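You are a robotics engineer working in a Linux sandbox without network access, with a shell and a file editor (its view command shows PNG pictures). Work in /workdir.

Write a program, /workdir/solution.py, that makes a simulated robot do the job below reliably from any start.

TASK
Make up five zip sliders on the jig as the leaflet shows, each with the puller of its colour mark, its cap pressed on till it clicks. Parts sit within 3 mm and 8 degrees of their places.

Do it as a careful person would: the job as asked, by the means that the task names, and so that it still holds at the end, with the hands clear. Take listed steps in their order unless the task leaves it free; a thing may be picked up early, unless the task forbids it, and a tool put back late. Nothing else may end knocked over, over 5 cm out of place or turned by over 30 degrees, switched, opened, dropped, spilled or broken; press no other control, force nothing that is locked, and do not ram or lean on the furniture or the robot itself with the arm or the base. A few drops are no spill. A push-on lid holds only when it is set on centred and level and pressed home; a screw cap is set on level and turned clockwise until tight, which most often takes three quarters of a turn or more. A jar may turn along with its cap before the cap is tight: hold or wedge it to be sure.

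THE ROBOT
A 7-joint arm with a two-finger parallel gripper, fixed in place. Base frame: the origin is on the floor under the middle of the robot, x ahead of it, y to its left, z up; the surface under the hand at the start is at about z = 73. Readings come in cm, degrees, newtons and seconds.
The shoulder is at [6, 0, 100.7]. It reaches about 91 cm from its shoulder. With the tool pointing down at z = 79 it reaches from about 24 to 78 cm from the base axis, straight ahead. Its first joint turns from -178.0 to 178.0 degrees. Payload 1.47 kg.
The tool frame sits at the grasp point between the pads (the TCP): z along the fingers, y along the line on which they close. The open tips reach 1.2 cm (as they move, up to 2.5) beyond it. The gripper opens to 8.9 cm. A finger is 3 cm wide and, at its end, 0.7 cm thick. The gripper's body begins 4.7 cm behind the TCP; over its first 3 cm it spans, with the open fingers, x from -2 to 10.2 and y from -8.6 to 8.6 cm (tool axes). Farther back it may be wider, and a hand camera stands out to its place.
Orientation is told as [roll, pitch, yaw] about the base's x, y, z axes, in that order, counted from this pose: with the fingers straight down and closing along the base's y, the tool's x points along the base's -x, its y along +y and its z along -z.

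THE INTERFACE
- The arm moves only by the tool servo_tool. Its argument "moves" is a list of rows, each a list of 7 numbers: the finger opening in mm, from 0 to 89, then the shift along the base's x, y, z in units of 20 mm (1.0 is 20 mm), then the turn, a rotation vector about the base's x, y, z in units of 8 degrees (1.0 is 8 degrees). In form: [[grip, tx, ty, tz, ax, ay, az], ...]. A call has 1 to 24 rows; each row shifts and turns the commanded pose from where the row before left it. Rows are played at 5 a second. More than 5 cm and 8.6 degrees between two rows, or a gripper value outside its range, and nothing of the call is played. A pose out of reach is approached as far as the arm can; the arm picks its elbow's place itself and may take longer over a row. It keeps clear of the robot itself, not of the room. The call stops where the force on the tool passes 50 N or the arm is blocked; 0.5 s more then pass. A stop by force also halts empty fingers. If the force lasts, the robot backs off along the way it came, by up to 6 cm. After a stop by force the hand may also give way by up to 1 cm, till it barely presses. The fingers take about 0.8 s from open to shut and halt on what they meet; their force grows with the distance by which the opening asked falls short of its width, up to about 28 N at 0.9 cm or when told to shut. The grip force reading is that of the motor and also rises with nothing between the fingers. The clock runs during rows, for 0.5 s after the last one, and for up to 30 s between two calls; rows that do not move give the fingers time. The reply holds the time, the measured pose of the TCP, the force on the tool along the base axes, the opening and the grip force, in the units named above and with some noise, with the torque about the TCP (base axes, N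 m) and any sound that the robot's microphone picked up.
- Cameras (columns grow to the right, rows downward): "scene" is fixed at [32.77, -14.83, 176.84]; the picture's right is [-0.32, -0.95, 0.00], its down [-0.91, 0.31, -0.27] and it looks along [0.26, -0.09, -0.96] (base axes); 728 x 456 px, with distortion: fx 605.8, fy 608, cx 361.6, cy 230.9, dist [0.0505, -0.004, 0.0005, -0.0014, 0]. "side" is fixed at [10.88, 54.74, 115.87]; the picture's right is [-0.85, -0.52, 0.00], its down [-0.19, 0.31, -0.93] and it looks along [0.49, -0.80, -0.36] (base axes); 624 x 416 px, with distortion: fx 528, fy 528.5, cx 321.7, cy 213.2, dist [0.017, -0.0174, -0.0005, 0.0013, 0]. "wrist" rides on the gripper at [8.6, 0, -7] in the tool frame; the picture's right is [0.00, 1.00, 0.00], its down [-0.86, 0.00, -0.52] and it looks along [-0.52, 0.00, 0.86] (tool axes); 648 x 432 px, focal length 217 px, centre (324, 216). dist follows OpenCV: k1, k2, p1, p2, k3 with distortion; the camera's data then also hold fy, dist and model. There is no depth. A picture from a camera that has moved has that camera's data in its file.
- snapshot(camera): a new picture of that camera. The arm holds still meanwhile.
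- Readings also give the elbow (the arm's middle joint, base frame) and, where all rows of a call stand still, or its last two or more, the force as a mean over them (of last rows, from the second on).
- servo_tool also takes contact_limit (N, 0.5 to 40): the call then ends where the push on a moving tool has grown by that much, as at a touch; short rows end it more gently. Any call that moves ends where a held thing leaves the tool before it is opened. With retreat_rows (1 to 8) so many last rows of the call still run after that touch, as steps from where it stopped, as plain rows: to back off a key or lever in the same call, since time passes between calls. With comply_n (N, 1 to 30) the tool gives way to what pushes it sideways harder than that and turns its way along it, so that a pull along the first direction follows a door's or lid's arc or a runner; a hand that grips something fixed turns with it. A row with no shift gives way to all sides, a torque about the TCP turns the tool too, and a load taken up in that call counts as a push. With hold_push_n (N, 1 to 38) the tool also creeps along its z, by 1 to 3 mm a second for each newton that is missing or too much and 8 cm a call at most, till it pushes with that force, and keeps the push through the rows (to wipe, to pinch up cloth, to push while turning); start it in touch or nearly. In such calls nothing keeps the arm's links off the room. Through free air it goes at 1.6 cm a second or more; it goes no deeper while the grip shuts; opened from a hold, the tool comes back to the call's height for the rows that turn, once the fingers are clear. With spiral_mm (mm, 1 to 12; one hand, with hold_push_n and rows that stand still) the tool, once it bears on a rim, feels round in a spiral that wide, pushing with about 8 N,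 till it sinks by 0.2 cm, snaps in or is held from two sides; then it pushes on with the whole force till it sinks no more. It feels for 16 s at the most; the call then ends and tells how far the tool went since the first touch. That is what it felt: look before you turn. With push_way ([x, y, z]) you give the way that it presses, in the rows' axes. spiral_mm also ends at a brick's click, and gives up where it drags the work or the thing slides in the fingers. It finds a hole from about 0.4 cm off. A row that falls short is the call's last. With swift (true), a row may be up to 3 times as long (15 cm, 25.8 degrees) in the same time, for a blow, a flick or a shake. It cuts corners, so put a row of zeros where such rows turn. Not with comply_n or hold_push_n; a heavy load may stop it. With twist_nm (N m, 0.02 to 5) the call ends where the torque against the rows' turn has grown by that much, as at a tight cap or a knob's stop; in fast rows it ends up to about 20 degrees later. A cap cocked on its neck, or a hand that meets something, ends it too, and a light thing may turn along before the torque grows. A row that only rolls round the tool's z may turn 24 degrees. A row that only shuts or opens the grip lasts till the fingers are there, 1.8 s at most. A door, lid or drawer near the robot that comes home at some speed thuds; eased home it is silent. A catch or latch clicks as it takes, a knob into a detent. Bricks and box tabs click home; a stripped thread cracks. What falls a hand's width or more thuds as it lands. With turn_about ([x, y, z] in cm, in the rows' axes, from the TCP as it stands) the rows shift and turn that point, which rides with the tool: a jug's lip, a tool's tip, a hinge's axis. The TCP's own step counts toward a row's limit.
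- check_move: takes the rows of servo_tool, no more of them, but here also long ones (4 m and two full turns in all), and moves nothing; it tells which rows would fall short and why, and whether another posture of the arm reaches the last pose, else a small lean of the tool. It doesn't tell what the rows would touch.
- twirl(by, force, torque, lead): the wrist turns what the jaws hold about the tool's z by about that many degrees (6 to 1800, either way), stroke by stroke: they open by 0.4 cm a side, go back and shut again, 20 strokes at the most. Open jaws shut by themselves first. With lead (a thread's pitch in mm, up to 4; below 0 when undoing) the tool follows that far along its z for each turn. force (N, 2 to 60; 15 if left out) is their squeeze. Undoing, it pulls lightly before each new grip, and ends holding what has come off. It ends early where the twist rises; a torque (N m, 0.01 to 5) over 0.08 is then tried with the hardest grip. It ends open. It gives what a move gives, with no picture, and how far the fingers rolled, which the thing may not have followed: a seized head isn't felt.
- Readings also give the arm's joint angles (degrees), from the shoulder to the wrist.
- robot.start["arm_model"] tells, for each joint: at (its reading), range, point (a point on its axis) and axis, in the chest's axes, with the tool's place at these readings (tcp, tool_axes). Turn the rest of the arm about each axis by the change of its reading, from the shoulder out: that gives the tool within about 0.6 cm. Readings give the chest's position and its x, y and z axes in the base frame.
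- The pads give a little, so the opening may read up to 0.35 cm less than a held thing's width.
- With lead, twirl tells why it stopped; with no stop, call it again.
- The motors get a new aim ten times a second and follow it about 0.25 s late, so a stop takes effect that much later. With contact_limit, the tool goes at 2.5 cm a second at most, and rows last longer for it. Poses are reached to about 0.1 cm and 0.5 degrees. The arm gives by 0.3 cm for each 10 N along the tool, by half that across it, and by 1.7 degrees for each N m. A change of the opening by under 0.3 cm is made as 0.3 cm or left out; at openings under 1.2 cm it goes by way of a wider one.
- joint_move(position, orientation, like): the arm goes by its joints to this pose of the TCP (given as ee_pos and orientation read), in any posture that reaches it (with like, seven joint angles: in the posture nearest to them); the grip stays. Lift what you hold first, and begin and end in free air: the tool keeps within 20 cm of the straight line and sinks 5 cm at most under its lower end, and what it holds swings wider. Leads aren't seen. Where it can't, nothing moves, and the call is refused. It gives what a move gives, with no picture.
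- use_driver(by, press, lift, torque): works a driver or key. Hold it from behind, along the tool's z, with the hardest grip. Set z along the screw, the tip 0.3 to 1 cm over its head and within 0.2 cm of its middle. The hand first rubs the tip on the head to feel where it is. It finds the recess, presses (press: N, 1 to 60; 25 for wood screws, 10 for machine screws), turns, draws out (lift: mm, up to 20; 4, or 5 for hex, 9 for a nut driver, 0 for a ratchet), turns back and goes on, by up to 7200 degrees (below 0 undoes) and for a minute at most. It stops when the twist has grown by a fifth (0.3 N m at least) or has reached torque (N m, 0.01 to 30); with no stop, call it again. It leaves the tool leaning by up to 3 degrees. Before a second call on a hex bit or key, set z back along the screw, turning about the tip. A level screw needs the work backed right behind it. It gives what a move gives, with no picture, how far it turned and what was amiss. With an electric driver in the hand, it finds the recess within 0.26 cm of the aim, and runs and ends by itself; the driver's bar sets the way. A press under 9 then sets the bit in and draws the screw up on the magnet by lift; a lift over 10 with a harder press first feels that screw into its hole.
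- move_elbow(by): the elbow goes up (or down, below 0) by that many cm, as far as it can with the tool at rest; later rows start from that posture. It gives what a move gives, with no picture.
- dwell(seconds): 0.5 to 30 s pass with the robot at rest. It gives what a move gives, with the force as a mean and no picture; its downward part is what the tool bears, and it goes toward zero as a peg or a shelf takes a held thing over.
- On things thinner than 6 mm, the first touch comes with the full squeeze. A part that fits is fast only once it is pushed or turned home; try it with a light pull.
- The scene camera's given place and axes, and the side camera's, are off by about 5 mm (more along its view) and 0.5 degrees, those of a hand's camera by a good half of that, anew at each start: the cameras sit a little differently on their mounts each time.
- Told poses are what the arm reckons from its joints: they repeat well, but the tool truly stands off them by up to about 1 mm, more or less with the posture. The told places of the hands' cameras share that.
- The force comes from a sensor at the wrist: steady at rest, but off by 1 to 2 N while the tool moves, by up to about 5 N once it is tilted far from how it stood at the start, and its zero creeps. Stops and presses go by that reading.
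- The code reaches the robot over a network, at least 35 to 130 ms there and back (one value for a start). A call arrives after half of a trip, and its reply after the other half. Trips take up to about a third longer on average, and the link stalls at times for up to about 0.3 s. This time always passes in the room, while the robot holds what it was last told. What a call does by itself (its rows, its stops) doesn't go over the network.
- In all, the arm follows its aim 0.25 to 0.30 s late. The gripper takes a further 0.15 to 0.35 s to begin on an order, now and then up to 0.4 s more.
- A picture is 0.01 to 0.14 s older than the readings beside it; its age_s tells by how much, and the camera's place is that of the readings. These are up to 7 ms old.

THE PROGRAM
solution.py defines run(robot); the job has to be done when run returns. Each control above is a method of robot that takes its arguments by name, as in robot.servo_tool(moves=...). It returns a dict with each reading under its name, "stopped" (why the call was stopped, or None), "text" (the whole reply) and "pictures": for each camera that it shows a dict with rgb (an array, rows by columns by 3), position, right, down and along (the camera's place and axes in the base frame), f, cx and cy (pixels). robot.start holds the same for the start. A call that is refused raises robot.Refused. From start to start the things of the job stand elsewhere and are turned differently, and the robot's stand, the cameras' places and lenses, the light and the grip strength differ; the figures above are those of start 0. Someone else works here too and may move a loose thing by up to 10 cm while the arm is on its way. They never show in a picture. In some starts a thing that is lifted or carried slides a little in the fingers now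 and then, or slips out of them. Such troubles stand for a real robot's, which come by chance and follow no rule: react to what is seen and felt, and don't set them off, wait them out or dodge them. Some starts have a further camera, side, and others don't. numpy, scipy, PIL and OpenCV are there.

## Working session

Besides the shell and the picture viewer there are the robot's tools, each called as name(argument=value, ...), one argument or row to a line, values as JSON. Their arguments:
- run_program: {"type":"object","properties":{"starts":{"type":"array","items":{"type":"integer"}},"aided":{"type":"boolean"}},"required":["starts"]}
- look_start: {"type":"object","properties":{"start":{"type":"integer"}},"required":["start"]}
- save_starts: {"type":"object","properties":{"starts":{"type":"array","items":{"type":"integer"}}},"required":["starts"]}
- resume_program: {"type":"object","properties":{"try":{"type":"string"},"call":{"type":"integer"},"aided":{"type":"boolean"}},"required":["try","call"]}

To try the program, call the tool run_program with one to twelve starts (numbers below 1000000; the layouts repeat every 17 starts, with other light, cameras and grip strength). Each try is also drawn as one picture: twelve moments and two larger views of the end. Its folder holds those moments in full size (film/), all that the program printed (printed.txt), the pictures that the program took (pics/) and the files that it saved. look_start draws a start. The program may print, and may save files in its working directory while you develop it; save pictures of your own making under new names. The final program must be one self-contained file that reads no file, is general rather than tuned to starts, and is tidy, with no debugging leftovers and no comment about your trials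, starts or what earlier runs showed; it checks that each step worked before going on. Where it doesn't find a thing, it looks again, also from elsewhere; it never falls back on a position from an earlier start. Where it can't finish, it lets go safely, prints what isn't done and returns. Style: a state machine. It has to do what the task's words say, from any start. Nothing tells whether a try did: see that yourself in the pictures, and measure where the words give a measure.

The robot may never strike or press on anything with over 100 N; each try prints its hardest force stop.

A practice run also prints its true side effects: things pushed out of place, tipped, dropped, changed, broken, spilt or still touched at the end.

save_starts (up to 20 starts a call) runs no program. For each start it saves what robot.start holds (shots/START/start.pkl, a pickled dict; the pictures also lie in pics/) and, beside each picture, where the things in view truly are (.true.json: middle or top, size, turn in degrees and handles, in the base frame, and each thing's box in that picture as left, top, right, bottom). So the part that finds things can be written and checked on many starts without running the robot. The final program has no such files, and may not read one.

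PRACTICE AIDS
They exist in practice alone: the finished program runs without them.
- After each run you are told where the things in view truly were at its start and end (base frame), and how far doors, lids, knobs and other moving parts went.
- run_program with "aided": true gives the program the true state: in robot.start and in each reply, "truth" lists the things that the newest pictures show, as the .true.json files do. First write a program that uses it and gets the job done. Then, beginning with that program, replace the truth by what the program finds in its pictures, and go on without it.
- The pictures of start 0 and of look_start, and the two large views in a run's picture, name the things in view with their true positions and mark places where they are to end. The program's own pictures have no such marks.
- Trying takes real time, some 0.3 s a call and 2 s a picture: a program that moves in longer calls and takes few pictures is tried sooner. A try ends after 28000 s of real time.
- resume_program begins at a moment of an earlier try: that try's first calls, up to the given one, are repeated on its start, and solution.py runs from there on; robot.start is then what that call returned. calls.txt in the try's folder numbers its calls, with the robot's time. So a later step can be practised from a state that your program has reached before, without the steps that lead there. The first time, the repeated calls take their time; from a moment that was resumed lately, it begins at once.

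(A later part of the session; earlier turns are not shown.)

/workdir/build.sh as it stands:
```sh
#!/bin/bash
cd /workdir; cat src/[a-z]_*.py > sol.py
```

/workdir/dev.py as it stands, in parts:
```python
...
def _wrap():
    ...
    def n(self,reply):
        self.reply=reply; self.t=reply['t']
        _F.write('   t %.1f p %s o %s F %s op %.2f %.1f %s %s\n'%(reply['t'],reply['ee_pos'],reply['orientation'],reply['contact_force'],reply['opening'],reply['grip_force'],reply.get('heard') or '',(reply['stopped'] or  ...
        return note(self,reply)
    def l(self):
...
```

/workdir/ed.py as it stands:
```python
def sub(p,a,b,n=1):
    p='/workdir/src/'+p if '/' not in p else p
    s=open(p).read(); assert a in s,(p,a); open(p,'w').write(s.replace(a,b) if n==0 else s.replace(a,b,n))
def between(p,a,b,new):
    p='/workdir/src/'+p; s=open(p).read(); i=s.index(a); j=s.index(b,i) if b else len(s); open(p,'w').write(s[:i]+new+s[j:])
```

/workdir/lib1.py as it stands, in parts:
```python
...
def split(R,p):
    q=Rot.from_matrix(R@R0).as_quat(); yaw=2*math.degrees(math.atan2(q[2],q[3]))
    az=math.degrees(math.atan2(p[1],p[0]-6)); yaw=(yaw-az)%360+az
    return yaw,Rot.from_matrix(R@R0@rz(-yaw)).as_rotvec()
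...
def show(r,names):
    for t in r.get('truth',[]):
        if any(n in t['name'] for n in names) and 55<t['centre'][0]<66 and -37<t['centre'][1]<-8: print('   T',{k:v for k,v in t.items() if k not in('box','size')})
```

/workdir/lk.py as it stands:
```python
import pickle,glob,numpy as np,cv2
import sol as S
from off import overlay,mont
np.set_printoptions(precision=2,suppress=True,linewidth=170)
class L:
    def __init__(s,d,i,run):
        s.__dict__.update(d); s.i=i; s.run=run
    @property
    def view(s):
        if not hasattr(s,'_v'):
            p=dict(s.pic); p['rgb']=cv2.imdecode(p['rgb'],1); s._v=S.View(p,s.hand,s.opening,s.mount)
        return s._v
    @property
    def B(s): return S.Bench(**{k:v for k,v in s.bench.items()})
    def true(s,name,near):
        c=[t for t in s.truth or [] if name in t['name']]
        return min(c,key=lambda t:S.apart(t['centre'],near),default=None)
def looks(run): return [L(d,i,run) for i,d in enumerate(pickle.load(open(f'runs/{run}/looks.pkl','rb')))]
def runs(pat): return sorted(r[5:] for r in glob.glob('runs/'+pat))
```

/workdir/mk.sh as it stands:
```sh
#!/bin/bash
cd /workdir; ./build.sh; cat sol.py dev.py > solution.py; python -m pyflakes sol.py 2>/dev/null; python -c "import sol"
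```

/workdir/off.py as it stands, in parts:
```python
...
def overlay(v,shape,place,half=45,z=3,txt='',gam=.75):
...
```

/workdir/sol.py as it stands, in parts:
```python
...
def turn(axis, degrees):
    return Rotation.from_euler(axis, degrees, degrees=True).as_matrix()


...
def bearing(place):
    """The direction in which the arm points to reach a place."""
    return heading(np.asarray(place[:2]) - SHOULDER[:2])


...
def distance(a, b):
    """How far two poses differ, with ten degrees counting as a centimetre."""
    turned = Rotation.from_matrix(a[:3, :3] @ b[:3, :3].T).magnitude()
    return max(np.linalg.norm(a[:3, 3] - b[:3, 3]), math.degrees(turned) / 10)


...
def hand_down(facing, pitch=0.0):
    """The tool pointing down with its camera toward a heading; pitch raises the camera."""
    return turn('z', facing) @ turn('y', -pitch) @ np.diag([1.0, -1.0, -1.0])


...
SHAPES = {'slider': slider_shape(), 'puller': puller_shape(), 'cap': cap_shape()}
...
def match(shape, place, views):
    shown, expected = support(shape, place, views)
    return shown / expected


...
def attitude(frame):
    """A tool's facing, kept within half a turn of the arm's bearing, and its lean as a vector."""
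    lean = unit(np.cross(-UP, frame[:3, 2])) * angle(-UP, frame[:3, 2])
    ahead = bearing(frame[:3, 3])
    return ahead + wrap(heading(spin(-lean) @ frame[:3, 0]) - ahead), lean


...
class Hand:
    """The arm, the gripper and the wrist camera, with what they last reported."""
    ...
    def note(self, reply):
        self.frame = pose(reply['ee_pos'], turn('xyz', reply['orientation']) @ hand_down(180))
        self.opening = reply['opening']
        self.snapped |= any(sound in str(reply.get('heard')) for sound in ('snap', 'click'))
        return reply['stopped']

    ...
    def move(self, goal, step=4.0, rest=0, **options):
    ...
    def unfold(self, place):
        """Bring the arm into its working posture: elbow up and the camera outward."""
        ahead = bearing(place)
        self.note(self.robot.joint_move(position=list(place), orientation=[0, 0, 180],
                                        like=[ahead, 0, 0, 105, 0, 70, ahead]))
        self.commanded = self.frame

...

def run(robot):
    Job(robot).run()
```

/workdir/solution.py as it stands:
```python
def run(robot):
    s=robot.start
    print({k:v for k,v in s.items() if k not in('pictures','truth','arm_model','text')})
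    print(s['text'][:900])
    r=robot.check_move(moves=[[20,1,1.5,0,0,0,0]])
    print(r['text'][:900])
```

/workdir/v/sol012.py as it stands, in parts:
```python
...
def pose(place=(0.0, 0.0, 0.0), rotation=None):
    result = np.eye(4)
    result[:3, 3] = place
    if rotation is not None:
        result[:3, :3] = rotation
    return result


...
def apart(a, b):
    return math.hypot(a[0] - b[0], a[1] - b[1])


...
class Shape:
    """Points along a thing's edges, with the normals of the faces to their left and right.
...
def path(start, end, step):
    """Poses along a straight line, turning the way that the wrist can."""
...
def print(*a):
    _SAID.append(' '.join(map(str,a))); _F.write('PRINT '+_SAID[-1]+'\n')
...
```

```bash
cd /workdir; grep -v "^   " runs/012_start1/log.txt | cut -c1-190 | head -120
```

```text
FIND_BENCH t=0 n=None part=None
CALIBRATE t=5 n=None part=None
  touch_down 0.06
  STOCK [('puller', [57.8, -23.6, 75.1], 4, 9.8), ('puller', [68.8, -18.3, 75.1], 4, 8.6), ('puller', [57.9, -29.7, 75.0], 4, 5.5), ('puller', [58.0, -17.8, 75.1], 4, 7.2), ('puller', [68.7,
CHOOSE t=36 n=None part=None
LOCATE t=36 n=None part=('slider', [54.06, 37.3, 74.9], 0)
  identify (True, 'slider', [54.15, 37.27, 74.51], ((0.93), (7.8)))
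  identify (True, 'slider', [54.15, 37.29, 74.51], ((0.85), (7.0)))
  PLAN slider flat True tilt 0 match 0.85 -> REGRIP roll False width 0.5 open 1.7 facing 162 lean 0 at [54.11 37.3  77.59]
PICK_UP t=45 n=0 part=('slider', [54.15, 37.29, 74.51], 1)
  take slider offset [ 0.01 -0.    3.66]
REGRIP t=57 n=0 part=('slider', [54.15, 37.29, 74.51], 1)
  touch_down -0.02
  track_jig (True, [64.33, 2.54, 74.81], 0.16, (0.71))
  take slider offset [-0.02 -0.    3.64]
SLIDE_ON t=71 n=0 part=('slider', [54.15, 37.29, 74.51], 1)
CHECK t=80 n=0 part=('slider', [54.15, 37.29, 74.51], 1)
  track_jig (True, [64.32, 2.54, 74.81], 0.11, (0.71))
  examine slider 0.93 [-0.31 -0.07]
  SIT 0 {'slider': (-0.06, -0.07, -0.2)}
CHOOSE t=84 n=0 part=('slider', [54.15, 37.29, 74.51], 1)
LOCATE t=84 n=0 part=('slider', [51.36, 8.96, 74.13], 0)
  identify (True, 'slider', [51.62, 9.45, 74.36], ((0.83), (5.5)))
  identify (True, 'slider', [51.61, 9.46, 74.34], ((0.83), (5.0)))
  PLAN slider flat False tilt 28 match 0.83 -> SET_DOWN roll False width 0.5 open 1.7 facing -20 lean 26 at [49.94  9.55 77.01]
PICK_UP t=88 n=1 part=('slider', [51.61, 9.46, 74.34], 1)
  take slider offset [ 0.37 -0.    3.63]
SET_DOWN t=98 n=1 part=('slider', [51.61, 9.46, 74.34], 1)
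  touch_down -0.01
LOCATE t=111 n=1 part=('slider', [45.77, 9.01, 74.01], 1)
  identify (True, 'slider', [45.97, 9.08, 73.61], ((0.94), (7.4)))
  identify (True, 'slider', [46.04, 9.1, 73.61], ((0.83), (6.6)))
  PLAN slider flat True tilt 0 match 0.83 -> REGRIP roll False width 0.5 open 1.7 facing 13 lean 0 at [46.08  9.11 76.69]
PICK_UP t=118 n=1 part=('slider', [46.04, 9.1, 73.61], 2)
  take slider offset [-0.05  0.    3.64]
REGRIP t=125 n=1 part=('slider', [46.04, 9.1, 73.61], 2)
  SETBACK the slider slipped out of the fingers
PRINT REGRIP: the slider slipped out of the fingers
RECOVER t=127 n=1 part=('slider', [46.04, 9.1, 73.61], 2)
CHOOSE t=130 n=1 part=('slider', [60.46, 8.13, 75.71], 2)
LOCATE t=130 n=1 part=('slider', [60.46, 8.13, 75.71], 2)
CHOOSE t=132 n=1 part=('slider', [60.46, 8.13, 75.71], 3)
LOCATE t=132 n=1 part=('slider', [56.38, 25.53, 74.91], 0)
  identify (True, 'slider', [56.25, 24.4, 74.51], ((0.92), (7.6)))
  identify (True, 'slider', [56.27, 24.41, 74.51], ((0.84), (6.9)))
  PLAN slider flat True tilt 0 match 0.84 -> REGRIP roll False width 0.5 open 1.7 facing 25 lean 0 at [56.31 24.43 77.59]
PICK_UP t=138 n=1 part=('slider', [56.27, 24.41, 74.51], 1)
  take slider offset [-0.03  0.    3.58]
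REGRIP t=147 n=1 part=('slider', [56.27, 24.41, 74.51], 1)
  touch_down 0.28
  track_jig (True, [64.32, 2.6, 74.81], 0.22, (0.73))
  take slider offset [-0.03  0.    3.59]
SLIDE_ON t=157 n=1 part=('slider', [56.27, 24.41, 74.51], 1)
  SETBACK the slider caught on its tongue
PRINT SLIDE_ON: the slider caught on its tongue
RECOVER t=160 n=1 part=('slider', [56.27, 24.41, 74.51], 1)
SET_DOWN t=160 n=1 part=('slider', [56.27, 24.41, 74.51], 2)
  touch_down 0.00
LOCATE t=170 n=1 part=('slider', [46.08, 9.11, 74.01], 2)
  identify (True, 'slider', [45.99, 9.11, 73.61], ((0.95), (7.5)))
  identify (True, 'slider', [46.01, 9.11, 73.61], ((0.78), (6.0)))
  PLAN slider flat True tilt 0 match 0.78 -> REGRIP roll False width 0.5 open 1.7 facing 13 lean 0 at [46.05  9.12 76.69]
PICK_UP t=177 n=1 part=('slider', [46.01, 9.11, 73.61], 3)
  take slider offset [-0.03  0.    3.67]
REGRIP t=184 n=1 part=('slider', [46.01, 9.11, 73.61], 3)
  SETBACK the slider slipped out of the fingers
PRINT REGRIP: the slider slipped out of the fingers
RECOVER t=186 n=1 part=('slider', [46.01, 9.11, 73.61], 3)
CHOOSE t=188 n=1 part=('slider', [60.42, 8.24, 75.71], 3)
LOCATE t=188 n=1 part=('slider', [60.42, 8.24, 75.71], 3)
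CHOOSE t=191 n=1 part=('slider', [60.42, 8.24, 75.71], 4)
LOCATE t=191 n=1 part=('slider', [52.86, 8.45, 74.53], 0)
  identify (True, 'slider', [53.25, 8.4, 74.51], ((0.93), (8.0)))
  identify (True, 'slider', [53.26, 8.41, 74.46], ((0.9), (7.1)))
  identify (False, 'cap', [56.29, 9.67, 74.91], None)
  PLAN slider flat False tilt 1 match 0.90 -> SET_DOWN roll False width 0.5 open 1.7 facing -8 lean 0 at [53.32  8.41 77.59]
PICK_UP t=195 n=1 part=('slider', [53.26, 8.41, 74.46], 1)
  take slider offset [-0.06 -0.    3.64]
SET_DOWN t=203 n=1 part=('slider', [53.26, 8.41, 74.46], 1)
  touch_down -0.03
LOCATE t=212 n=1 part=('slider', [46.14, 9.12, 74.01], 1)
  identify (True, 'slider', [46.05, 9.09, 73.61], ((0.94), (7.4)))
  identify (True, 'slider', [46.09, 9.12, 73.61], ((0.8), (6.3)))
  PLAN slider flat True tilt 0 match 0.80 -> REGRIP roll False width 0.5 open 1.7 facing 13 lean 0 at [46.13  9.13 76.69]
PICK_UP t=219 n=1 part=('slider', [46.09, 9.12, 73.61], 2)
  take slider offset [-0.12  0.    3.63]
REGRIP t=226 n=1 part=('slider', [46.09, 9.12, 73.61], 2)
  touch_down 0.02
  track_jig (True, [64.31, 2.62, 74.81], 0.36, (0.66))
  take slider offset [0.02 0.   3.68]
SLIDE_ON t=237 n=1 part=('slider', [46.09, 9.12, 73.61], 2)
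CHECK t=247 n=1 part=('slider', [46.09, 9.12, 73.61], 2)
  track_jig (True, [64.32, 2.62, 74.81], 0.15, (0.68))
  examine slider 0.91 [-0.31 -0.07]
  SIT 1 {'slider': (-0.06, -0.07, 0.4)}
CHOOSE t=250 n=1 part=('slider', [46.09, 9.12, 73.61], 2)
LOCATE t=250 n=1 part=('slider', [62.01, 33.98, 74.91], 0)
  identify (True, 'slider', [62.22, 34.21, 74.51], ((0.92), (7.9)))
  identify (True, 'slider', [62.24, 34.24, 74.51], ((0.86), (7.2)))
  PLAN slider flat True tilt 0 match 0.86 -> REGRIP roll False width 0.5 open 1.7 facing 47 lean 0 at [62.27 34.27 77.59]
PICK_UP t=256 n=2 part=('slider', [62.24, 34.24, 74.51], 1)
  take slider offset [-0.03  0.    3.6 ]
REGRIP t=263 n=2 part=('slider', [62.24, 34.24, 74.51], 1)
  touch_down -0.01
  track_jig (True, [64.3, 2.64, 74.81], 0.19, (0.68))
  take slider offset [-0.02 -0.    3.58]
SLIDE_ON t=275 n=2 part=('slider', [62.24, 34.24, 74.51], 1)
CHECK t=284 n=2 part=('slider', [62.24, 34.24, 74.51], 1)
  track_jig (True, [64.32, 2.64, 74.81], 0.18, (0.62))
  examine slider 0.92 [-0.3   0.02]
  SIT 2 {'slider': (-0.05, 0.02, 0.2)}
CHOOSE t=287 n=2 part=('slider', [62.24, 34.24, 74.51], 1)
LOCATE t=287 n=2 part=('cap', [67.44, 19.93, 74.91], 0)
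  identify (True, 'cap', [67.49, 19.92, 74.46], ((0.93), (4.1)))
CHOOSE t=289 n=2 part=('cap', [67.49, 19.92, 74.46], 1)
LOCATE t=289 n=2 part=('cap', [70.39, 26.15, 74.91], 0)
  identify (True, 'cap', [70.45, 26.21, 74.46], ((0.94), (4.3)))
CHOOSE t=292 n=2 part=('cap', [70.45, 26.21, 74.46], 1)
LOCATE t=292 n=2 part=('cap', [55.62, 30.94, 74.91], 0)
  identify (True, 'cap', [54.96, 30.61, 74.46], ((0.9), (3.9)))
```

```bash
cd /workdir; grep -v "^   " runs/012_start1/log.txt | cut -c1-170 | sed -n '121,400p' | grep -v "^CHOOSE" | awk '/part=\(.cap/{skip=1;next} /^[A-Z]/{skip=0} !skip' | head -100
```

```text
PICK_UP t=300 n=3 part=('slider', [65.12, 40.7, 74.25], 1)
  SETBACK the fingers did not shut on the slider
PRINT PICK_UP: the fingers did not shut on the slider
RECOVER t=310 n=3 part=('slider', [65.12, 40.7, 74.25], 1)
LOCATE t=313 n=3 part=('slider', [65.12, 40.7, 74.25], 1)
LOCATE t=318 n=3 part=('slider', [58.6, 45.75, 74.01], 0)
  identify (True, 'slider', [58.66, 45.7, 73.61], ((0.94), (8.0)))
  identify (True, 'slider', [58.67, 45.7, 73.61], ((0.89), (7.6)))
  PLAN slider flat True tilt 0 match 0.89 -> REGRIP roll False width 0.5 open 1.7 facing -77 lean 0 at [58.68 45.66 76.69]
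PICK_UP t=322 n=3 part=('slider', [58.67, 45.7, 73.61], 1)
  take slider offset [-0.04  0.    3.65]
REGRIP t=331 n=3 part=('slider', [58.67, 45.7, 73.61], 1)
  touch_down -0.04
  track_jig (True, [64.31, 2.66, 74.81], 0.2, (0.67))
  take slider offset [-0.01 -0.    3.61]
SLIDE_ON t=346 n=3 part=('slider', [58.67, 45.7, 73.61], 1)
CHECK t=356 n=3 part=('slider', [58.67, 45.7, 73.61], 1)
  track_jig (True, [64.3, 2.68, 74.81], 0.14, (0.66))
  examine slider 0.92 [-0.31 -0.06]
  SIT 3 {'slider': (-0.06, -0.06, -0.2)}
PRINT LOCATE: a slider was not seen well
RECOVER t=373 n=3 part=('slider', [57.0, 9.95, 75.37], 1)
LOCATE t=374 n=3 part=('slider', [57.0, 9.95, 75.37], 1)
  identify (True, 'slider', [57.29, 9.98, 75.67], ((0.47), (0.8)))
  identify (False, 'slider', [57.29, 9.98, 75.67], ((0.47), (0.8)))
  SETBACK a slider was not seen well
PRINT LOCATE: a slider was not seen well
RECOVER t=378 n=3 part=('slider', [57.29, 9.98, 75.67], 2)
LOCATE t=380 n=3 part=('slider', [57.29, 9.98, 75.67], 2)
  identify (False, 'slider', [57.29, 9.98, 75.67], ((0.47), (0.8)))
SURVEY t=381 n=3 part=('slider', [57.29, 9.98, 75.67], 3)
  track_jig (True, [64.3, 2.64, 74.81], 0.08, (0.68))
  STOCK [('puller', [57.7, -23.6, 75.1], 4, 10.2), ('puller', [68.7, -18.2, 75.1], 4, 6.6), ('puller', [57.8, -29.4, 75.0], 3, 6.2), ('puller', [57.9, -17.7, 75.0], 4, 7.
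PRINT LOCATE: a slider was not seen well
RECOVER t=445 n=3 part=('slider', [57.27, 10.04, 75.67], 1)
LOCATE t=446 n=3 part=('slider', [57.27, 10.04, 75.67], 1)
  identify (True, 'cap', [57.31, 10.1, 75.26], ((0.42), (0.8)))
  identify (True, 'slider', [57.01, 9.91, 75.54], ((0.68), (2.4)))
  PLAN slider flat False tilt 48 match 0.68 -> SET_DOWN roll False width 2.5 open 3.7 facing 34 lean 16 at [56.81  9.83 78.01]
PICK_UP t=452 n=4 part=('slider', [57.01, 9.91, 75.54], 2)
  take slider offset [-0.09  0.    2.87]
SET_DOWN t=465 n=4 part=('slider', [57.01, 9.91, 75.54], 2)
  SETBACK the slider slipped out of the fingers
PRINT SET_DOWN: the slider slipped out of the fingers
RECOVER t=468 n=4 part=('slider', [57.01, 9.91, 75.54], 2)
LOCATE t=470 n=4 part=('slider', [51.94, 9.84, 74.01], 2)
  identify (True, 'cap', [51.04, 10.84, 73.56], ((0.66), (3.7)))
LOCATE t=507 n=4 part=('slider', [51.26, 10.87, 74.04], 0)
  identify (True, 'cap', [51.21, 10.75, 73.78], ((0.68), (3.3)))
LOCATE t=542 n=4 part=('slider', [50.85, 12.35, 74.03], 0)
LOCATE t=580 n=4 part=('slider', [50.41, 12.42, 74.01], 0)
LOCATE t=626 n=4 part=('slider', [51.29, 10.95, 74.04], 0)
  identify (True, 'cap', [51.23, 11.64, 73.56], ((0.63), (3.4)))
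LOCATE t=668 n=4 part=('slider', [51.33, 11.1, 74.07], 0)
  identify (True, 'cap', [51.17, 11.66, 73.56], ((0.62), (3.2)))
PRINT Not done: no slider on station 5; no puller on station 1; no puller on station 2; no puller on station 3; no puller on station 4; no puller on station 5; no cap on 
```

```bash
cd /workdir; cat > show.py <<'E'
# show.py run i j k ... : crops round the part of those looks
from lk import *
import sys
L=looks(sys.argv[1]); ims=[]
for i in sys.argv[2:]:
    l=L[int(i)]; v=l.view; c=l.part[1]; t=min([x for x in l.truth or [] if 'jig' not in x['name']],key=lambda t:S.apart(t['centre'],c),default=None)
    if t: print(i,l.state,t['name'],t['centre'],t.get('tilt'),t.get('turn'),t.get('size'))
    ims.append(overlay(v,S.Shape(1) if 0 else S.SHAPES['cap'],S.pose(c)@S.pose((0,0,-.6),np.eye(3)*1e-3),60,3,'%s %s'%(i,l.state)))
while len(ims)%4: ims.append(ims[0]*0)
cv2.imwrite('v/a.png',np.vstack([np.hstack(ims[k:k+4]) for k in range(0,len(ims),4)]))
E
python - <<'E'
import sys; sys.path.insert(0,'/workdir')
from lk import *
for l in looks('012_start1'):
    if l.part and l.state=='LOCATE' and l.part[0]=='slider' and l.i>40: print(l.i,l.part[1].round(1),end='; ')
E
```

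```text
41 [62.2 34.2 74.5]; 48 [65.1 40.7 74.2]; 49 [65.1 40.7 74.2]; 50 [65.1 40.7 74.3]; 51 [58.6 45.7 74. ]; 52 [58.7 45.7 73.6]; 53 [58.7 45.7 73.6]; 59 [57.   9.9 75.4]; 60 [57.   9.9 75.4]; 61 [57.   9.9 75.4]; 62 [57.3 10.  75.7]; 63 [57.3 10.  75.7]; 64 [57.3 10.  75.7]; 90 [57.3 10.  75.7]; 91 [57.3 10.  75.7]; 92 [57.3 10.  75.7]; 95 [51.9  9.8 74. ]; 110 [51.3 10.9 74. ]; 123 [50.9 12.4 74. ]; 139 [50.4 12.4 74. ]; 156 [51.3 11.  74. ]; 170 [51.3 11.1 74.1]; 
```

```bash
cd /workdir; python show.py 012_start1 48 49 50 59 60 61 90 91 92 95 110 123; grep -A14 "^PICK_UP t=300" runs/012_start1/log.txt | cut -c1-200;  grep -B3 "^PICK_UP t=300" runs/012_start1/log.txt | cut -c1-200
```

```text
48 LOCATE zip slider [65.2, 40.8, 74.5] 26 None [2.5, 3.2, 1.8]
49 LOCATE zip slider [65.2, 40.8, 74.5] 26 None [2.5, 3.2, 1.8]
50 LOCATE slider cap [71.4, 39.7, 74.3] 0 None [1.0, 2.4, 0.9]
59 LOCATE zip slider [57.3, 10.1, 75.2] 131 None [2.5, 3.2, 1.8]
60 LOCATE zip slider [57.3, 10.1, 75.2] 131 None [2.5, 3.2, 1.8]
61 LOCATE zip slider [57.3, 10.1, 75.2] 131 None [2.5, 3.2, 1.8]
90 LOCATE zip slider [57.3, 10.1, 75.2] 131 None [2.5, 3.2, 1.8]
91 LOCATE zip slider [57.3, 10.1, 75.2] 131 None [2.5, 3.2, 1.8]
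92 LOCATE zip slider [57.3, 10.1, 75.2] 131 None [2.5, 3.2, 1.8]
95 LOCATE zip slider [51.6, 11.2, 74.2] 90 None [2.5, 3.2, 1.8]
110 LOCATE zip slider [51.6, 11.2, 74.2] 90 None [2.5, 3.2, 1.8]
123 LOCATE zip slider [51.6, 11.2, 74.2] 90 None [2.5, 3.2, 1.8]
PICK_UP t=300 n=3 part=('slider', [65.12, 40.7, 74.25], 1)
   t 302.2 p [62.89, 33.08, 79.65] o [0.0, 0.0, -145.1] F [-0.2, -0.3, -0.3] op 8.87 0.1  
   t 305.0 p [65.21, 40.75, 79.66] o [-2.2, 16.1, -86.3] F [-0.1, -0.4, -0.4] op 3.72 0.1  
   t 305.9 p [65.23, 40.73, 78.33] o [-2.2, 16.1, -86.3] F [-0.1, -0.3, -0.3] op 3.72 0.1  
   t 308.7 p [65.09, 41.24, 76.3] o [-2.2, 16.1, -86.3] F [0.1, 0.0, -0.2] op 3.72 0.1  
   t 310.3 p [65.09, 41.24, 76.3] o [-2.2, 16.1, -86.3] F [0.1, 0.0, -0.2] op 0.00 20.5  
  SETBACK the fingers did not shut on the slider
PRINT PICK_UP: the fingers did not shut on the slider
RECOVER t=310 n=3 part=('slider', [65.12, 40.7, 74.25], 1)
   t 311.9 p [65.09, 41.24, 76.3] o [-2.2, 16.1, -86.3] F [0.2, 0.1, -0.2] op 0.99 0.0  
   t 312.9 p [65.15, 40.56, 78.48] o [-2.2, 16.1, -86.3] F [-0.1, -0.3, -0.2] op 0.99 0.0  
CHOOSE t=313 n=3 part=('slider', [65.12, 40.7, 74.25], 1)
LOCATE t=313 n=3 part=('slider', [65.12, 40.7, 74.25], 1)
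   t 313.9 p [65.09, 40.46, 79.63] o [-2.2, 16.1, -86.3] F [0.0, -0.1, -0.3] op 0.99 0.2  
   t 316.6 p [59.33, 36.69, 79.68] o [-0.1, 12.1, -145.4] F [-0.1, -0.2, -0.2] op 8.87 0.1  
   LOOK 49
  identify (True, 'slider', [65.12, 40.7, 74.25], ((0.85), (6.1)))
  PLAN slider flat False tilt 26 match 0.85 -> SET_DOWN roll False width 2.5 open 3.7 facing 94 lean 16 at [65.14 41.34 76.26]
PICK_UP t=300 n=3 part=('slider', [65.12, 40.7, 74.25], 1)
```

View /workdir/v/a.png

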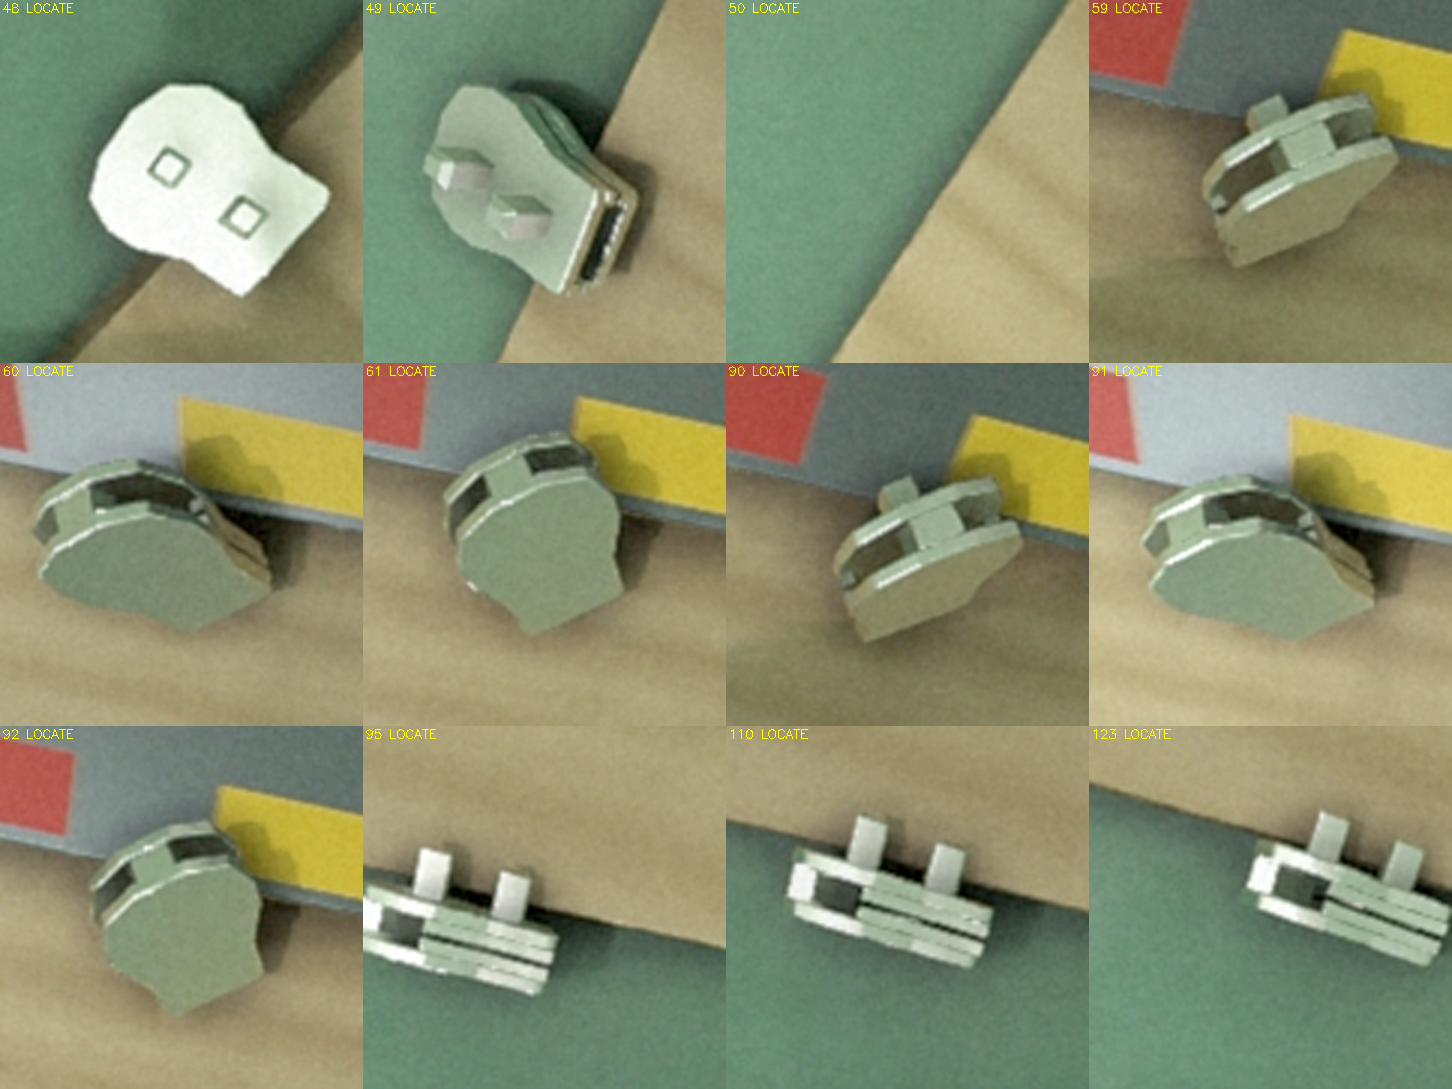

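```bash
cd /workdir; cat > slips.py <<'E'
import glob,re,sys
for f in sorted(glob.glob('runs/%s/log.txt'%sys.argv[1])):
    L=open(f).read().split('\n'); n=0; out=[]
    for i,l in enumerate(L):
        if l.startswith('  take '):
            n+=1; prev=[x for x in L[:i] if x.startswith('   t ')][-1]; t0=float(prev.split()[1]); p0=re.search(r'p (\[.*?\])',prev).group(1)
        if l.startswith('PLAN',2): w=re.search(r'width (\S+)',l).group(1)
        if 'SETBACK' in l and 'slipped' in l:
            prev=L[i-1]; out.append('   take#%d %s w%s dt %.1f from %s at %s %s'%(n,l.split()[2],w,float(prev.split()[1])-t0,p0,re.search(r'p (\[.*?\])',prev).group(1),prev.split('op')[1][:40]))
    print(f.split('/')[1],'takes',n); print(*out,sep='\n') if out else 0
E
python slips.py '01[12]*'
```

```text
011_start0 takes 33
   take#1 slider w0.5 dt 2.2 from [57.69, 12.08, 77.63] at [57.75, 12.03, 80.21]  0.00 20.6  st
   take#11 slider w0.5 dt 1.0 from [49.11, 20.15, 76.63] at [49.1, 20.1, 77.83]  0.00 15.6  
   take#14 puller w1.6 dt 0.9 from [52.72, -42.9, 77.19] at [52.72, -42.87, 78.42]  0.00 22.9  st
011_start3 takes 31
011_start5 takes 28
011_start8 takes 31
012_start1 takes 15
   take#4 slider w0.5 dt 3.6 from [46.1, 9.06, 76.75] at [60.47, 8.08, 79.69]  0.00 22.5  st
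   take#7 slider w0.5 dt 3.4 from [46.05, 9.13, 76.78] at [60.43, 8.27, 80.88]  0.00 20.3  st
   take#15 slider w2.5 dt 4.0 from [56.7, 9.78, 77.99] at [51.95, 8.88, 79.72]  0.00 22.6  st
012_start10 takes 28
   take#1 slider w0.5 dt 5.2 from [44.97, 23.22, 76.9] at [41.24, 24.07, 78.34]  0.00 22.8  st
   take#8 slider w0.5 dt 3.7 from [61.05, 27.88, 77.56] at [59.23, 16.52, 81.24]  0.00 22.5  st
012_start11 takes 31
012_start12 takes 31
012_start13 takes 20
   take#2 slider w0.5 dt 5.7 from [38.9, 20.09, 76.66] at [55.49, -1.19, 79.9]  0.00 15.4  
   take#11 slider w0.5 dt 3.5 from [51.2, 29.94, 76.69] at [52.7, 12.01, 80.4]  0.00 22.3  st
012_start14 takes 29
   take#10 slider w0.5 dt 5.9 from [69.49, 24.9, 77.5] at [55.4, -23.84, 81.17]  0.00 22.0  st
012_start15 takes 32
012_start2 takes 33
   take#3 slider w0.5 dt 4.6 from [45.23, -14.02, 77.14] at [43.36, -14.88, 78.86]  0.00 23.4  st
   take#15 puller w1.6 dt 2.2 from [52.71, -38.93, 77.13] at [52.67, -38.87, 80.12]  0.00 22.8  st
012_start4 takes 28
   take#15 puller w1.6 dt 8.9 from [63.76, -40.37, 77.16] at [41.1, -40.1, 75.86]  0.00 22.6  st
012_start6 takes 30
   take#11 slider w0.5 dt 2.3 from [61.11, 20.18, 77.64] at [61.13, 20.11, 81.32]  0.00 20.1  st
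   take#19 puller w1.6 dt 1.2 from [41.22, -44.05, 75.54] at [41.1, -44.0, 76.63]  0.00 18.0  st
012_start7 takes 30
012_start9 takes 9
```

```bash
cd /workdir; cat > slides.py <<'E'
import glob,re,sys
for f in sorted(glob.glob('runs/%s/log.txt'%sys.argv[1])):
    out=[]; st=''
    for l in open(f):
        if l[0].isupper() and not l.startswith('PRINT'): st=l.split()[0]; k=re.search(r"part=\('(\w)",l); k=k and k.group(1)
        if l.startswith('  touch_down') and st in('REGRIP','SET_DOWN','LAY_ON'):
            v=float(l.split()[1]); out.append(k+('%.2f'%v if abs(v)>.13 else ''))
        if 'SETBACK' in l and 'slipped' in l: out.append(k.upper()+'!')
    print(f.split('/')[1][4:],' '.join(out))
E
python slides.py '01[12]*'; grep -h "left the tool" runs/012_start1/log.txt | head -2
```

```text
start0 S! s s s s s S! s P! p p p p0.45 p p p0.47 p p p c c c c c c
start3 s s s s s s s s p0.16 p p p p c c c c c c c c
start5 s s s s s p p p p p p c c c c c c c
start8 s s s s s s p p p0.31 p p p p c c c c c c c c c
start1 s s S! s0.28 s S! s s s s S!
start10 S! s s s S! s s s0.24 p p p p p p p c c c c
start11 s s s s s s s s s p p p p p p c c c c c c
start12 s s s s s s s s p p p p p p p p c c c c c
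start13 s S! s s s s s S! s s p p p p p
start14 s s s s s S! s p p p p p p c c c c c-0.15 c c
start15 s s s s s s s p p p p p p p c c c c c c c-0.14 c
start2 s S! s s s s s p p P! p p p p p c c c c c c0.17 c c
start4 s s0.22 s s0.26 s s p p p P! p0.23 p c c c c c c
start6 s s s s s s S! s p p p p p P! p c c c c c
start7 s s s s s s p p p p p p p p c c c c c c
start9 s s s s s
   t 127.4 p [60.47, 8.08, 79.69] o [-0.1, -0.3, -179.8] F [-0.1, -0.1, -0.3] op 0.00 22.5  stopped in row 5: the held thing left the tool; the commanded pose is now the measured one
   t 186.1 p [60.43, 8.27, 80.88] o [0.2, -0.3, -179.5] F [-0.1, 0.1, -0.4] op 0.00 20.3  stopped in row 5: the held thing left the tool; the commanded pose is now the measured one
```

```bash
cd /workdir; python - <<'E'
from ed import *
sub('/workdir/dev.py',"""op %.2f %.1f %s %s\\n'%(""","""op %.2f %.1f %s %s J %s %s\\n'%(""")
sub('/workdir/dev.py',"""(reply['stopped'] or '')[:110]))""","""(reply['stopped'] or '')[:110],[round(j) for j in reply['joint angles']],str(reply.get('out of reach, approached as far as the arm can',''))[:90]))""")
E
./mk.sh; python - <<'E'
import re,pprint
P=[]
for l in open('/workdir/runs/012_start13/log.txt'):
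    m=re.match(r'   t (\S+) p (\[.*?\]) o (\[.*?\])',l)
    if m and 5<float(m.group(1))<560:
        p,o=eval(m.group(2)),eval(m.group(3))
        if not P or max(abs(a-b) for a,b in zip(p+o,P[-1][1]+P[-1][2]))>3: P.append((float(m.group(1)),p,o))
print(len(P))
src=open('/workdir/sol.py').read()+'\nP='+repr(P)+'''
def run(robot):
    h=Hand(robot); h.unfold((45,-5,102)); note=h.note; out=open('j.txt','w')
    def n(r): h.r=r; return note(r)
    h.note=n
    for t,p,o in P:
        g=pose(np.add(p,(0,0,5)),turn('xyz',o)@hand_down(180)); h.move(g,rest=1)
        out.write('%.0f %s fa %.0f lean %.0f J %s %.1f\\n'%(t,np.round(p).tolist(),attitude(g)[0]-bearing(p),np.linalg.norm(attitude(g)[1]),[round(j) for j in h.r['joint angles']],distance(h.frame,g)))
'''
open('/workdir/solution.py','w').write(src)
E
```

```text
117
```

run_program(
  starts=[13],
  aided=true,
)

```text
start 13: the program ran to its end; ended at 228 s after 118 calls; force stops 0; side effects: none; picture: runs/014_start13/film.png
truly, at the start (base frame, cm): zip slider middle [56.4, 12.6, 74.8], turned 76.0 degrees; red enamel puller middle [52.7, -38.9, 74.8], turned -87.0 degrees; zip slider middle [46.2, -4.6, 74.5], turned 116.0 degrees; yellow enamel puller middle [63.7, -33.5, 74.8], turned -91.0 degrees; zip slider middle [65.5, 26.4, 74.4], turned 165.0 degrees; green enamel puller middle [52.7, -44.9, 74.8], turned -88.0 degrees; zip slider middle [45.9, 11.0, 74.4], turned 79.0 degrees; blue enamel puller middle [52.7, -33.0, 74.8], turned -90.0 degrees; zip slider middle [50.3, 25.5, 74.6], turned 22.0 degrees; orange enamel puller middle [63.7, -40.4, 74.8], turned -88.0 degrees; slider cap middle [70.1, -5.3, 74.3], turned 161.0 degrees; slider cap middle [46.4, 15.3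, 74.0], turned -126.0 degrees; slider cap middle [65.0, 21.4, 74.3], turned 19.0 degrees; slider cap middle [73.7, 5.4, 74.0], turned -88.0 degrees; slider cap middle [71.5, 17.8, 74.3], turned 74.0 degrees; slider jig middle [59.3, -12.5, 74.8], turned -90.0 degrees
truly, at the end (base frame, cm): zip slider middle [56.4, 12.6, 74.8], turned 76.0 degrees; red enamel puller middle [52.7, -38.9, 74.8], turned -87.0 degrees; zip slider middle [46.2, -4.6, 74.5], turned 116.0 degrees; yellow enamel puller middle [63.7, -33.5, 74.8], turned -91.0 degrees; zip slider middle [65.5, 26.4, 74.4], turned 165.0 degrees; green enamel puller middle [52.7, -44.9, 74.8], turned -88.0 degrees; zip slider middle [45.9, 11.0, 74.4], turned 79.0 degrees; blue enamel puller middle [52.7, -33.0, 74.8], turned -90.0 degrees; zip slider middle [50.3, 25.5, 74.6], turned 22.0 degrees; orange enamel puller middle [63.7, -40.4, 74.8], turned -88.0 degrees; slider cap middle [70.1, -5.3, 74.3], turned 161.0 degrees; slider cap middle [46.4, 15.3, 74.0], turned -126.0 degrees; slider cap middle [65.0, 21.4, 74.3], turned 19.0 degrees; slider cap middle [73.7, 5.4, 74.0], turned -88.0 degrees; slider cap middle [71.5, 17.8, 74.3], turned 74.0 degrees; slider jig middle [59.3, -12.5, 74.8], turned -90.0 degrees
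```

```bash
cd /workdir; awk 'NR%3==0' runs/014_start13/j.txt | sed 's/\.0//g'
```

```text
9 [56, -12, 78] fa 15 lean 0 J [-8, 18, -6, 117, 2, 45, -16] 0.1
26 [46, -12, 88] fa 18 lean 20 J [-21, -20, 2, 149, 13, 32, -30] 0.2
33 [59, -12, 88] fa 14 lean 20 J [-4, 4, -10, 125, 10, 32, -22] 0.1
44 [43, 10, 76] fa 0 lean 36 J [-15, 3, 32, 171, 5, -30, -4] 0.2
53 [44, 11, 80] fa -28 lean 16 J [20, -9, -4, 155, -16, 19, 42] 0.2
80 [36, 19, 76] fa -0 lean 36 J [16, -1, 16, 176, 1, -32, 0] 0.2
87 [39, 20, 79] fa 80 lean 0 J [43, -4, -12, 144, -1, 39, -79] 0.3
105 [50, 3, 80] fa -6 lean 0 J [36, 5, -32, 133, 4, 43, 3] 0.2
122 [55, -1, 78] fa 1 lean 0 J [31, 18, -33, 121, 14, 44, -11] 0.2
138 [43, -5, 78] fa -0 lean 36 J [-30, -5, 23, 173, -3, -25, 4] 0.3
145 [52, 6, 79] fa 6 lean 0 J [-29, 12, 38, 128, -11, 43, 2] 0.3
171 [55, -7, 78] fa 8 lean 0 J [-39, 19, 32, 120, -14, 44, 2] 0.3
190 [59, 24, 78] fa -0 lean 12 J [-10, 29, 37, 111, -29, 36, 20] 0.3
198 [65, 28, 80] fa 49 lean 17 J [14, 57, 34, 56, -42, 85, -30] 0.2
227 [49, 31, 78] fa -5 lean 0 J [-3, 29, 43, 111, -26, 50, 22] 0.3
244 [55, -13, 81] fa 14 lean 0 J [-46, 18, 34, 116, -13, 50, -5] 0.3
274 [63, -5, 79] fa -0 lean 12 J [-34, 25, 32, 114, -22, 34, 16] 0.3
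282 [44, 22, 78] fa 0 lean 12 J [-29, 4, 58, 145, -9, 21, 7] 0.2
290 [50, 28, 80] fa 82 lean 26 J [2, 42, 51, 92, -47, 87, -49] 0.3
315 [43, 31, 78] fa -6 lean 0 J [-12, 23, 54, 123, -27, 46, 25] 0.4
330 [53, 12, 80] fa 7 lean 0 J [-34, 18, 51, 122, -19, 48, 7] 0.3
338 [44, 23, 79] fa -6 lean 0 J [-28, 15, 61, 130, -19, 44, 20] 0.3
351 [55, -18, 80] fa 20 lean 0 J [-57, 24, 41, 112, -20, 52, -6] 0.3
368 [59, -18, 78] fa 19 lean 0 J [-51, 31, 37, 105, -24, 52, -3] 0.4
380 [42, -35, 88] fa 44 lean 20 J [-78, 0, 30, 128, 23, 41, -64] 0.2
387 [55, 18, 88] fa -21 lean 20 J [-50, 8, 74, 126, -26, 36, 42] 0.3
398 [52, -12, 79] fa -0 lean 12 J [-50, 8, 36, 137, -12, 25, 9] 0.3
411 [39, 0, 79] fa -150 lean 0 J [120, -36, -100, 127, 136, -55, 16] 0.4
438 [59, -24, 78] fa 24 lean 0 J [133, -82, -90, 52, 95, -95, -175] 2
449 [51, -25, 79] fa -5 lean 0 J [111, -71, -98, 85, 110, -85, -131] 2.1
458 [53, -33, 77] fa 35 lean 0 J [115, -81, -93, 64, 99, -91, -175] 3.5
463 [61, -18, 80] fa 18 lean 0 J [136, -78, -94, 57, 101, -93, -160] 3.5
479 [61, -26, 79] fa -5 lean 0 J [143, -82, -93, 28, 96, -95, -153] 3.6
493 [62, -7, 80] fa 7 lean 0 J [142, -67, -100, 87, 112, -83, -98] 10.2
506 [54, -7, 79] fa 8 lean 15 J [120, -54, -91, 130, 102, -62, -73] 10.1
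511 [45, -39, 79] fa 5 lean 0 J [90, -64, -98, 102, 113, -78, -97] 10.2
537 [54, -1, 80] fa 1 lean 15 J [130, -49, -93, 128, 106, -61, -67] 10.1
546 [57, -40, 79] fa 4 lean 0 J [118, -73, -104, 62, 110, -86, -113] 10.1
559 [45, -44, 79] fa 5 lean 0 J [93, -65, -104, 88, 115, -78, -106] 10.1
```

```bash
cd /workdir; python - <<'E'
s=open('solution.py').read()
s=s.replace("        out.write('%.0f %s fa","""        if abs(h.r['joint angles'][2])>14:
            a=h.r; h.note(robot.move_elbow(by=20)); out.write('   E %s -> %s dt %.1f moved %.2f %s\\n'%([round(j) for j in a['joint angles']],[round(j) for j in h.r['joint angles']],h.r['t']-a['t'],np.linalg.norm(np.subtract(a['ee_pos'],h.r['ee_pos'])),h.r['stopped']))
            if t<50: print(h.r['text'][-500:])
        out.write('%.0f %s fa""")
s=s.replace("h.note(robot.move_elbow(by=20));","h.note(el(robot,h));")+'''
def el(robot,h):
    try: return robot.move_elbow(by=20)
    except robot.Refused as e: print('refused',e); return h.r
'''
open('solution.py','w').write(s)
E
```

```text
(no output)
```

run_program(
  starts=[13],
  aided=true,
)

```text
start 13: the program ran to its end; ended at 297 s after 186 calls; force stops 0; side effects: none; picture: runs/015_start13/film.png
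truly, at the start (base frame, cm): zip slider middle [56.4, 12.6, 74.8], turned 76.0 degrees; red enamel puller middle [52.7, -38.9, 74.8], turned -87.0 degrees; zip slider middle [46.2, -4.6, 74.5], turned 116.0 degrees; yellow enamel puller middle [63.7, -33.5, 74.8], turned -91.0 degrees; zip slider middle [65.5, 26.4, 74.4], turned 165.0 degrees; green enamel puller middle [52.7, -44.9, 74.8], turned -88.0 degrees; zip slider middle [45.9, 11.0, 74.4], turned 79.0 degrees; blue enamel puller middle [52.7, -33.0, 74.8], turned -90.0 degrees; zip slider middle [50.3, 25.5, 74.6], turned 22.0 degrees; orange enamel puller middle [63.7, -40.4, 74.8], turned -88.0 degrees; slider cap middle [70.1, -5.3, 74.3], turned 161.0 degrees; slider cap middle [46.4, 15.3, 74.0], turned -126.0 degrees; slider cap middle [65.0, 21.4, 74.3], turned 19.0 degrees; slider cap middle [73.7, 5.4, 74.0], turned -88.0 degrees; slider cap middle [71.5, 17.8, 74.3], turned 74.0 degrees; slider jig middle [59.3, -12.5, 74.8], turned -90.0 degrees
truly, at the end (base frame, cm): zip slider middle [56.4, 12.6, 74.8], turned 76.0 degrees; red enamel puller middle [52.7, -38.9, 74.8], turned -87.0 degrees; zip slider middle [46.2, -4.6, 74.5], turned 116.0 degrees; yellow enamel puller middle [63.7, -33.5, 74.8], turned -91.0 degrees; zip slider middle [65.5, 26.4, 74.4], turned 165.0 degrees; green enamel puller middle [52.7, -44.9, 74.8], turned -88.0 degrees; zip slider middle [45.9, 11.0, 74.4], turned 79.0 degrees; blue enamel puller middle [52.7, -33.0, 74.8], turned -90.0 degrees; zip slider middle [50.3, 25.5, 74.6], turned 22.0 degrees; orange enamel puller middle [63.7, -40.4, 74.8], turned -88.0 degrees; slider cap middle [70.1, -5.3, 74.3], turned 161.0 degrees; slider cap middle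 [46.4, 15.3, 74.0], turned -126.0 degrees; slider cap middle [65.0, 21.4, 74.3], turned 19.0 degrees; slider cap middle [73.7, 5.4, 74.0], turned -88.0 degrees; slider cap middle [71.5, 17.8, 74.3], turned 74.0 degrees; slider jig middle [59.3, -12.5, 74.8], turned -90.0 degrees
t: 11.9
ee_pos: [57.44, -9.29, 85.08]
orientation: [0.0, 0.0, 110.6]
contact_force: [0.2, -0.1, -0.3]
moment: [0.02, 0.03, 0.0]
opening: 8.88
grip_force: 0.1
joint angles: [3.6, 18.6, -14.7, 114.0, 6.3, 48.2, 54.8]
elbow: [20.21, -0.5, 126.9]
out of reach, approached as far as the arm can: row 1
chest position: [0.01, -0.01, 100.71]
chest axes: [[1.0, 0.0, 0.0], [0.0, 1.0, 0.0], [0.0, 0.0, 1.0]]
t: 22.6
ee_pos: [45.76, -37.38, 93.1]
orientation: [0.3, 20.0, -179.4]
contact_force: [0.1, 0.3, 0.2]
moment: [-0.03, 0.02, -0.03]
opening: 8.88
grip_force: 0.0
joint angles: [-29.5, 8.4, -18.8, 117.9, 25.8, 43.2, -65.5]
elbow: [13.2, -6.01, 129.0]
out of reach, approached as far as the arm can: row 1
chest position: [0.01, -0.01, 100.71]
chest axes: [[1.0, 0.0, 0.0], [0.0, 1.0, 0.0], [0.0, 0.0, 1.0]]
t: 25.2
ee_pos: [58.85, -37.25, 93.12]
orientation: [0.3, 20.0, -179.4]
contact_force: [0.2, 0.0, 0.3]
moment: [0.01, 0.05, 0.0]
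opening: 8.88
grip_force: 0.0
joint angles: [-25.9, 25.9, -15.0, 94.4, 26.0, 47.3, -54.8]
elbow: [20.98, -8.8, 124.81]
out of reach, approached as far as the arm can: row 1
chest position: [0.01, -0.01, 100.71]
chest axes: [[1.0, 0.0, 0.0], [0.0, 1.0, 0.0], [0.0, 0.0, 1.0]]
t: 34.4
ee_pos: [43.04, 10.26, 80.89]
orientation: [-0.1, 35.9, -164.4]
contact_force: [0.0, 0.2, 0.0]
moment: [0.01, -0.01, -0.04]
opening: 8.88
grip_force: 0.1
joint angles: [-21.9, 3.5, 38.4, 171.5, 4.2, -30.2, -4.2]
elbow: [12.7, 0.8, 129.7]
out of reach, approached as far as the arm can: row 1
chest position: [0.01, -0.01, 100.71]
chest axes: [[1.0, 0.0, 0.0], [0.0, 1.0, 0.0], [0.0, 0.0, 1.0]]
t: 37.3
ee_pos: [38.79, 14.3, 82.98]
orientation: [0.2, 0.2, -164.8]
contact_force: [0.1, 0.2, 0.1]
moment: [-0.03, 0.02, -0.01]
opening: 8.88
grip_force: 0.0
joint angles: [42.2, -7.9, -18.9, 150.7, -4.6, 36.7, 11.9]
elbow: [7.8, -0.59, 130.42]
out of reach, approached as far as the arm can: row 1
chest position: [0.01, -0.01, 100.71]
chest axes: [[1.0, 0.0, 0.0], [0.0, 1.0, 0.0], [0.0, 0.0, 1.0]]
t: 39.7
ee_pos: [41.35, 4.62, 82.98]
orientation: [0.3, -0.3, -164.7]
contact_force: [0.2, 0.3, 0.0]
moment: [-0.05, 0.04, -0.01]
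opening: 8.88
grip_force: 0.0
joint angles: [34.1, -8.3, -27.1, 150.5, -6.9, 37.3, -2.5]
elbow: [7.71, -1.82, 130.41]
out of reach, approached as far as the arm can: row 1
chest position: [0.01, -0.01, 100.71]
chest axes: [[1.0, 0.0, 0.0], [0.0, 1.0, 0.0], [0.0, 0.0, 1.0]]
```

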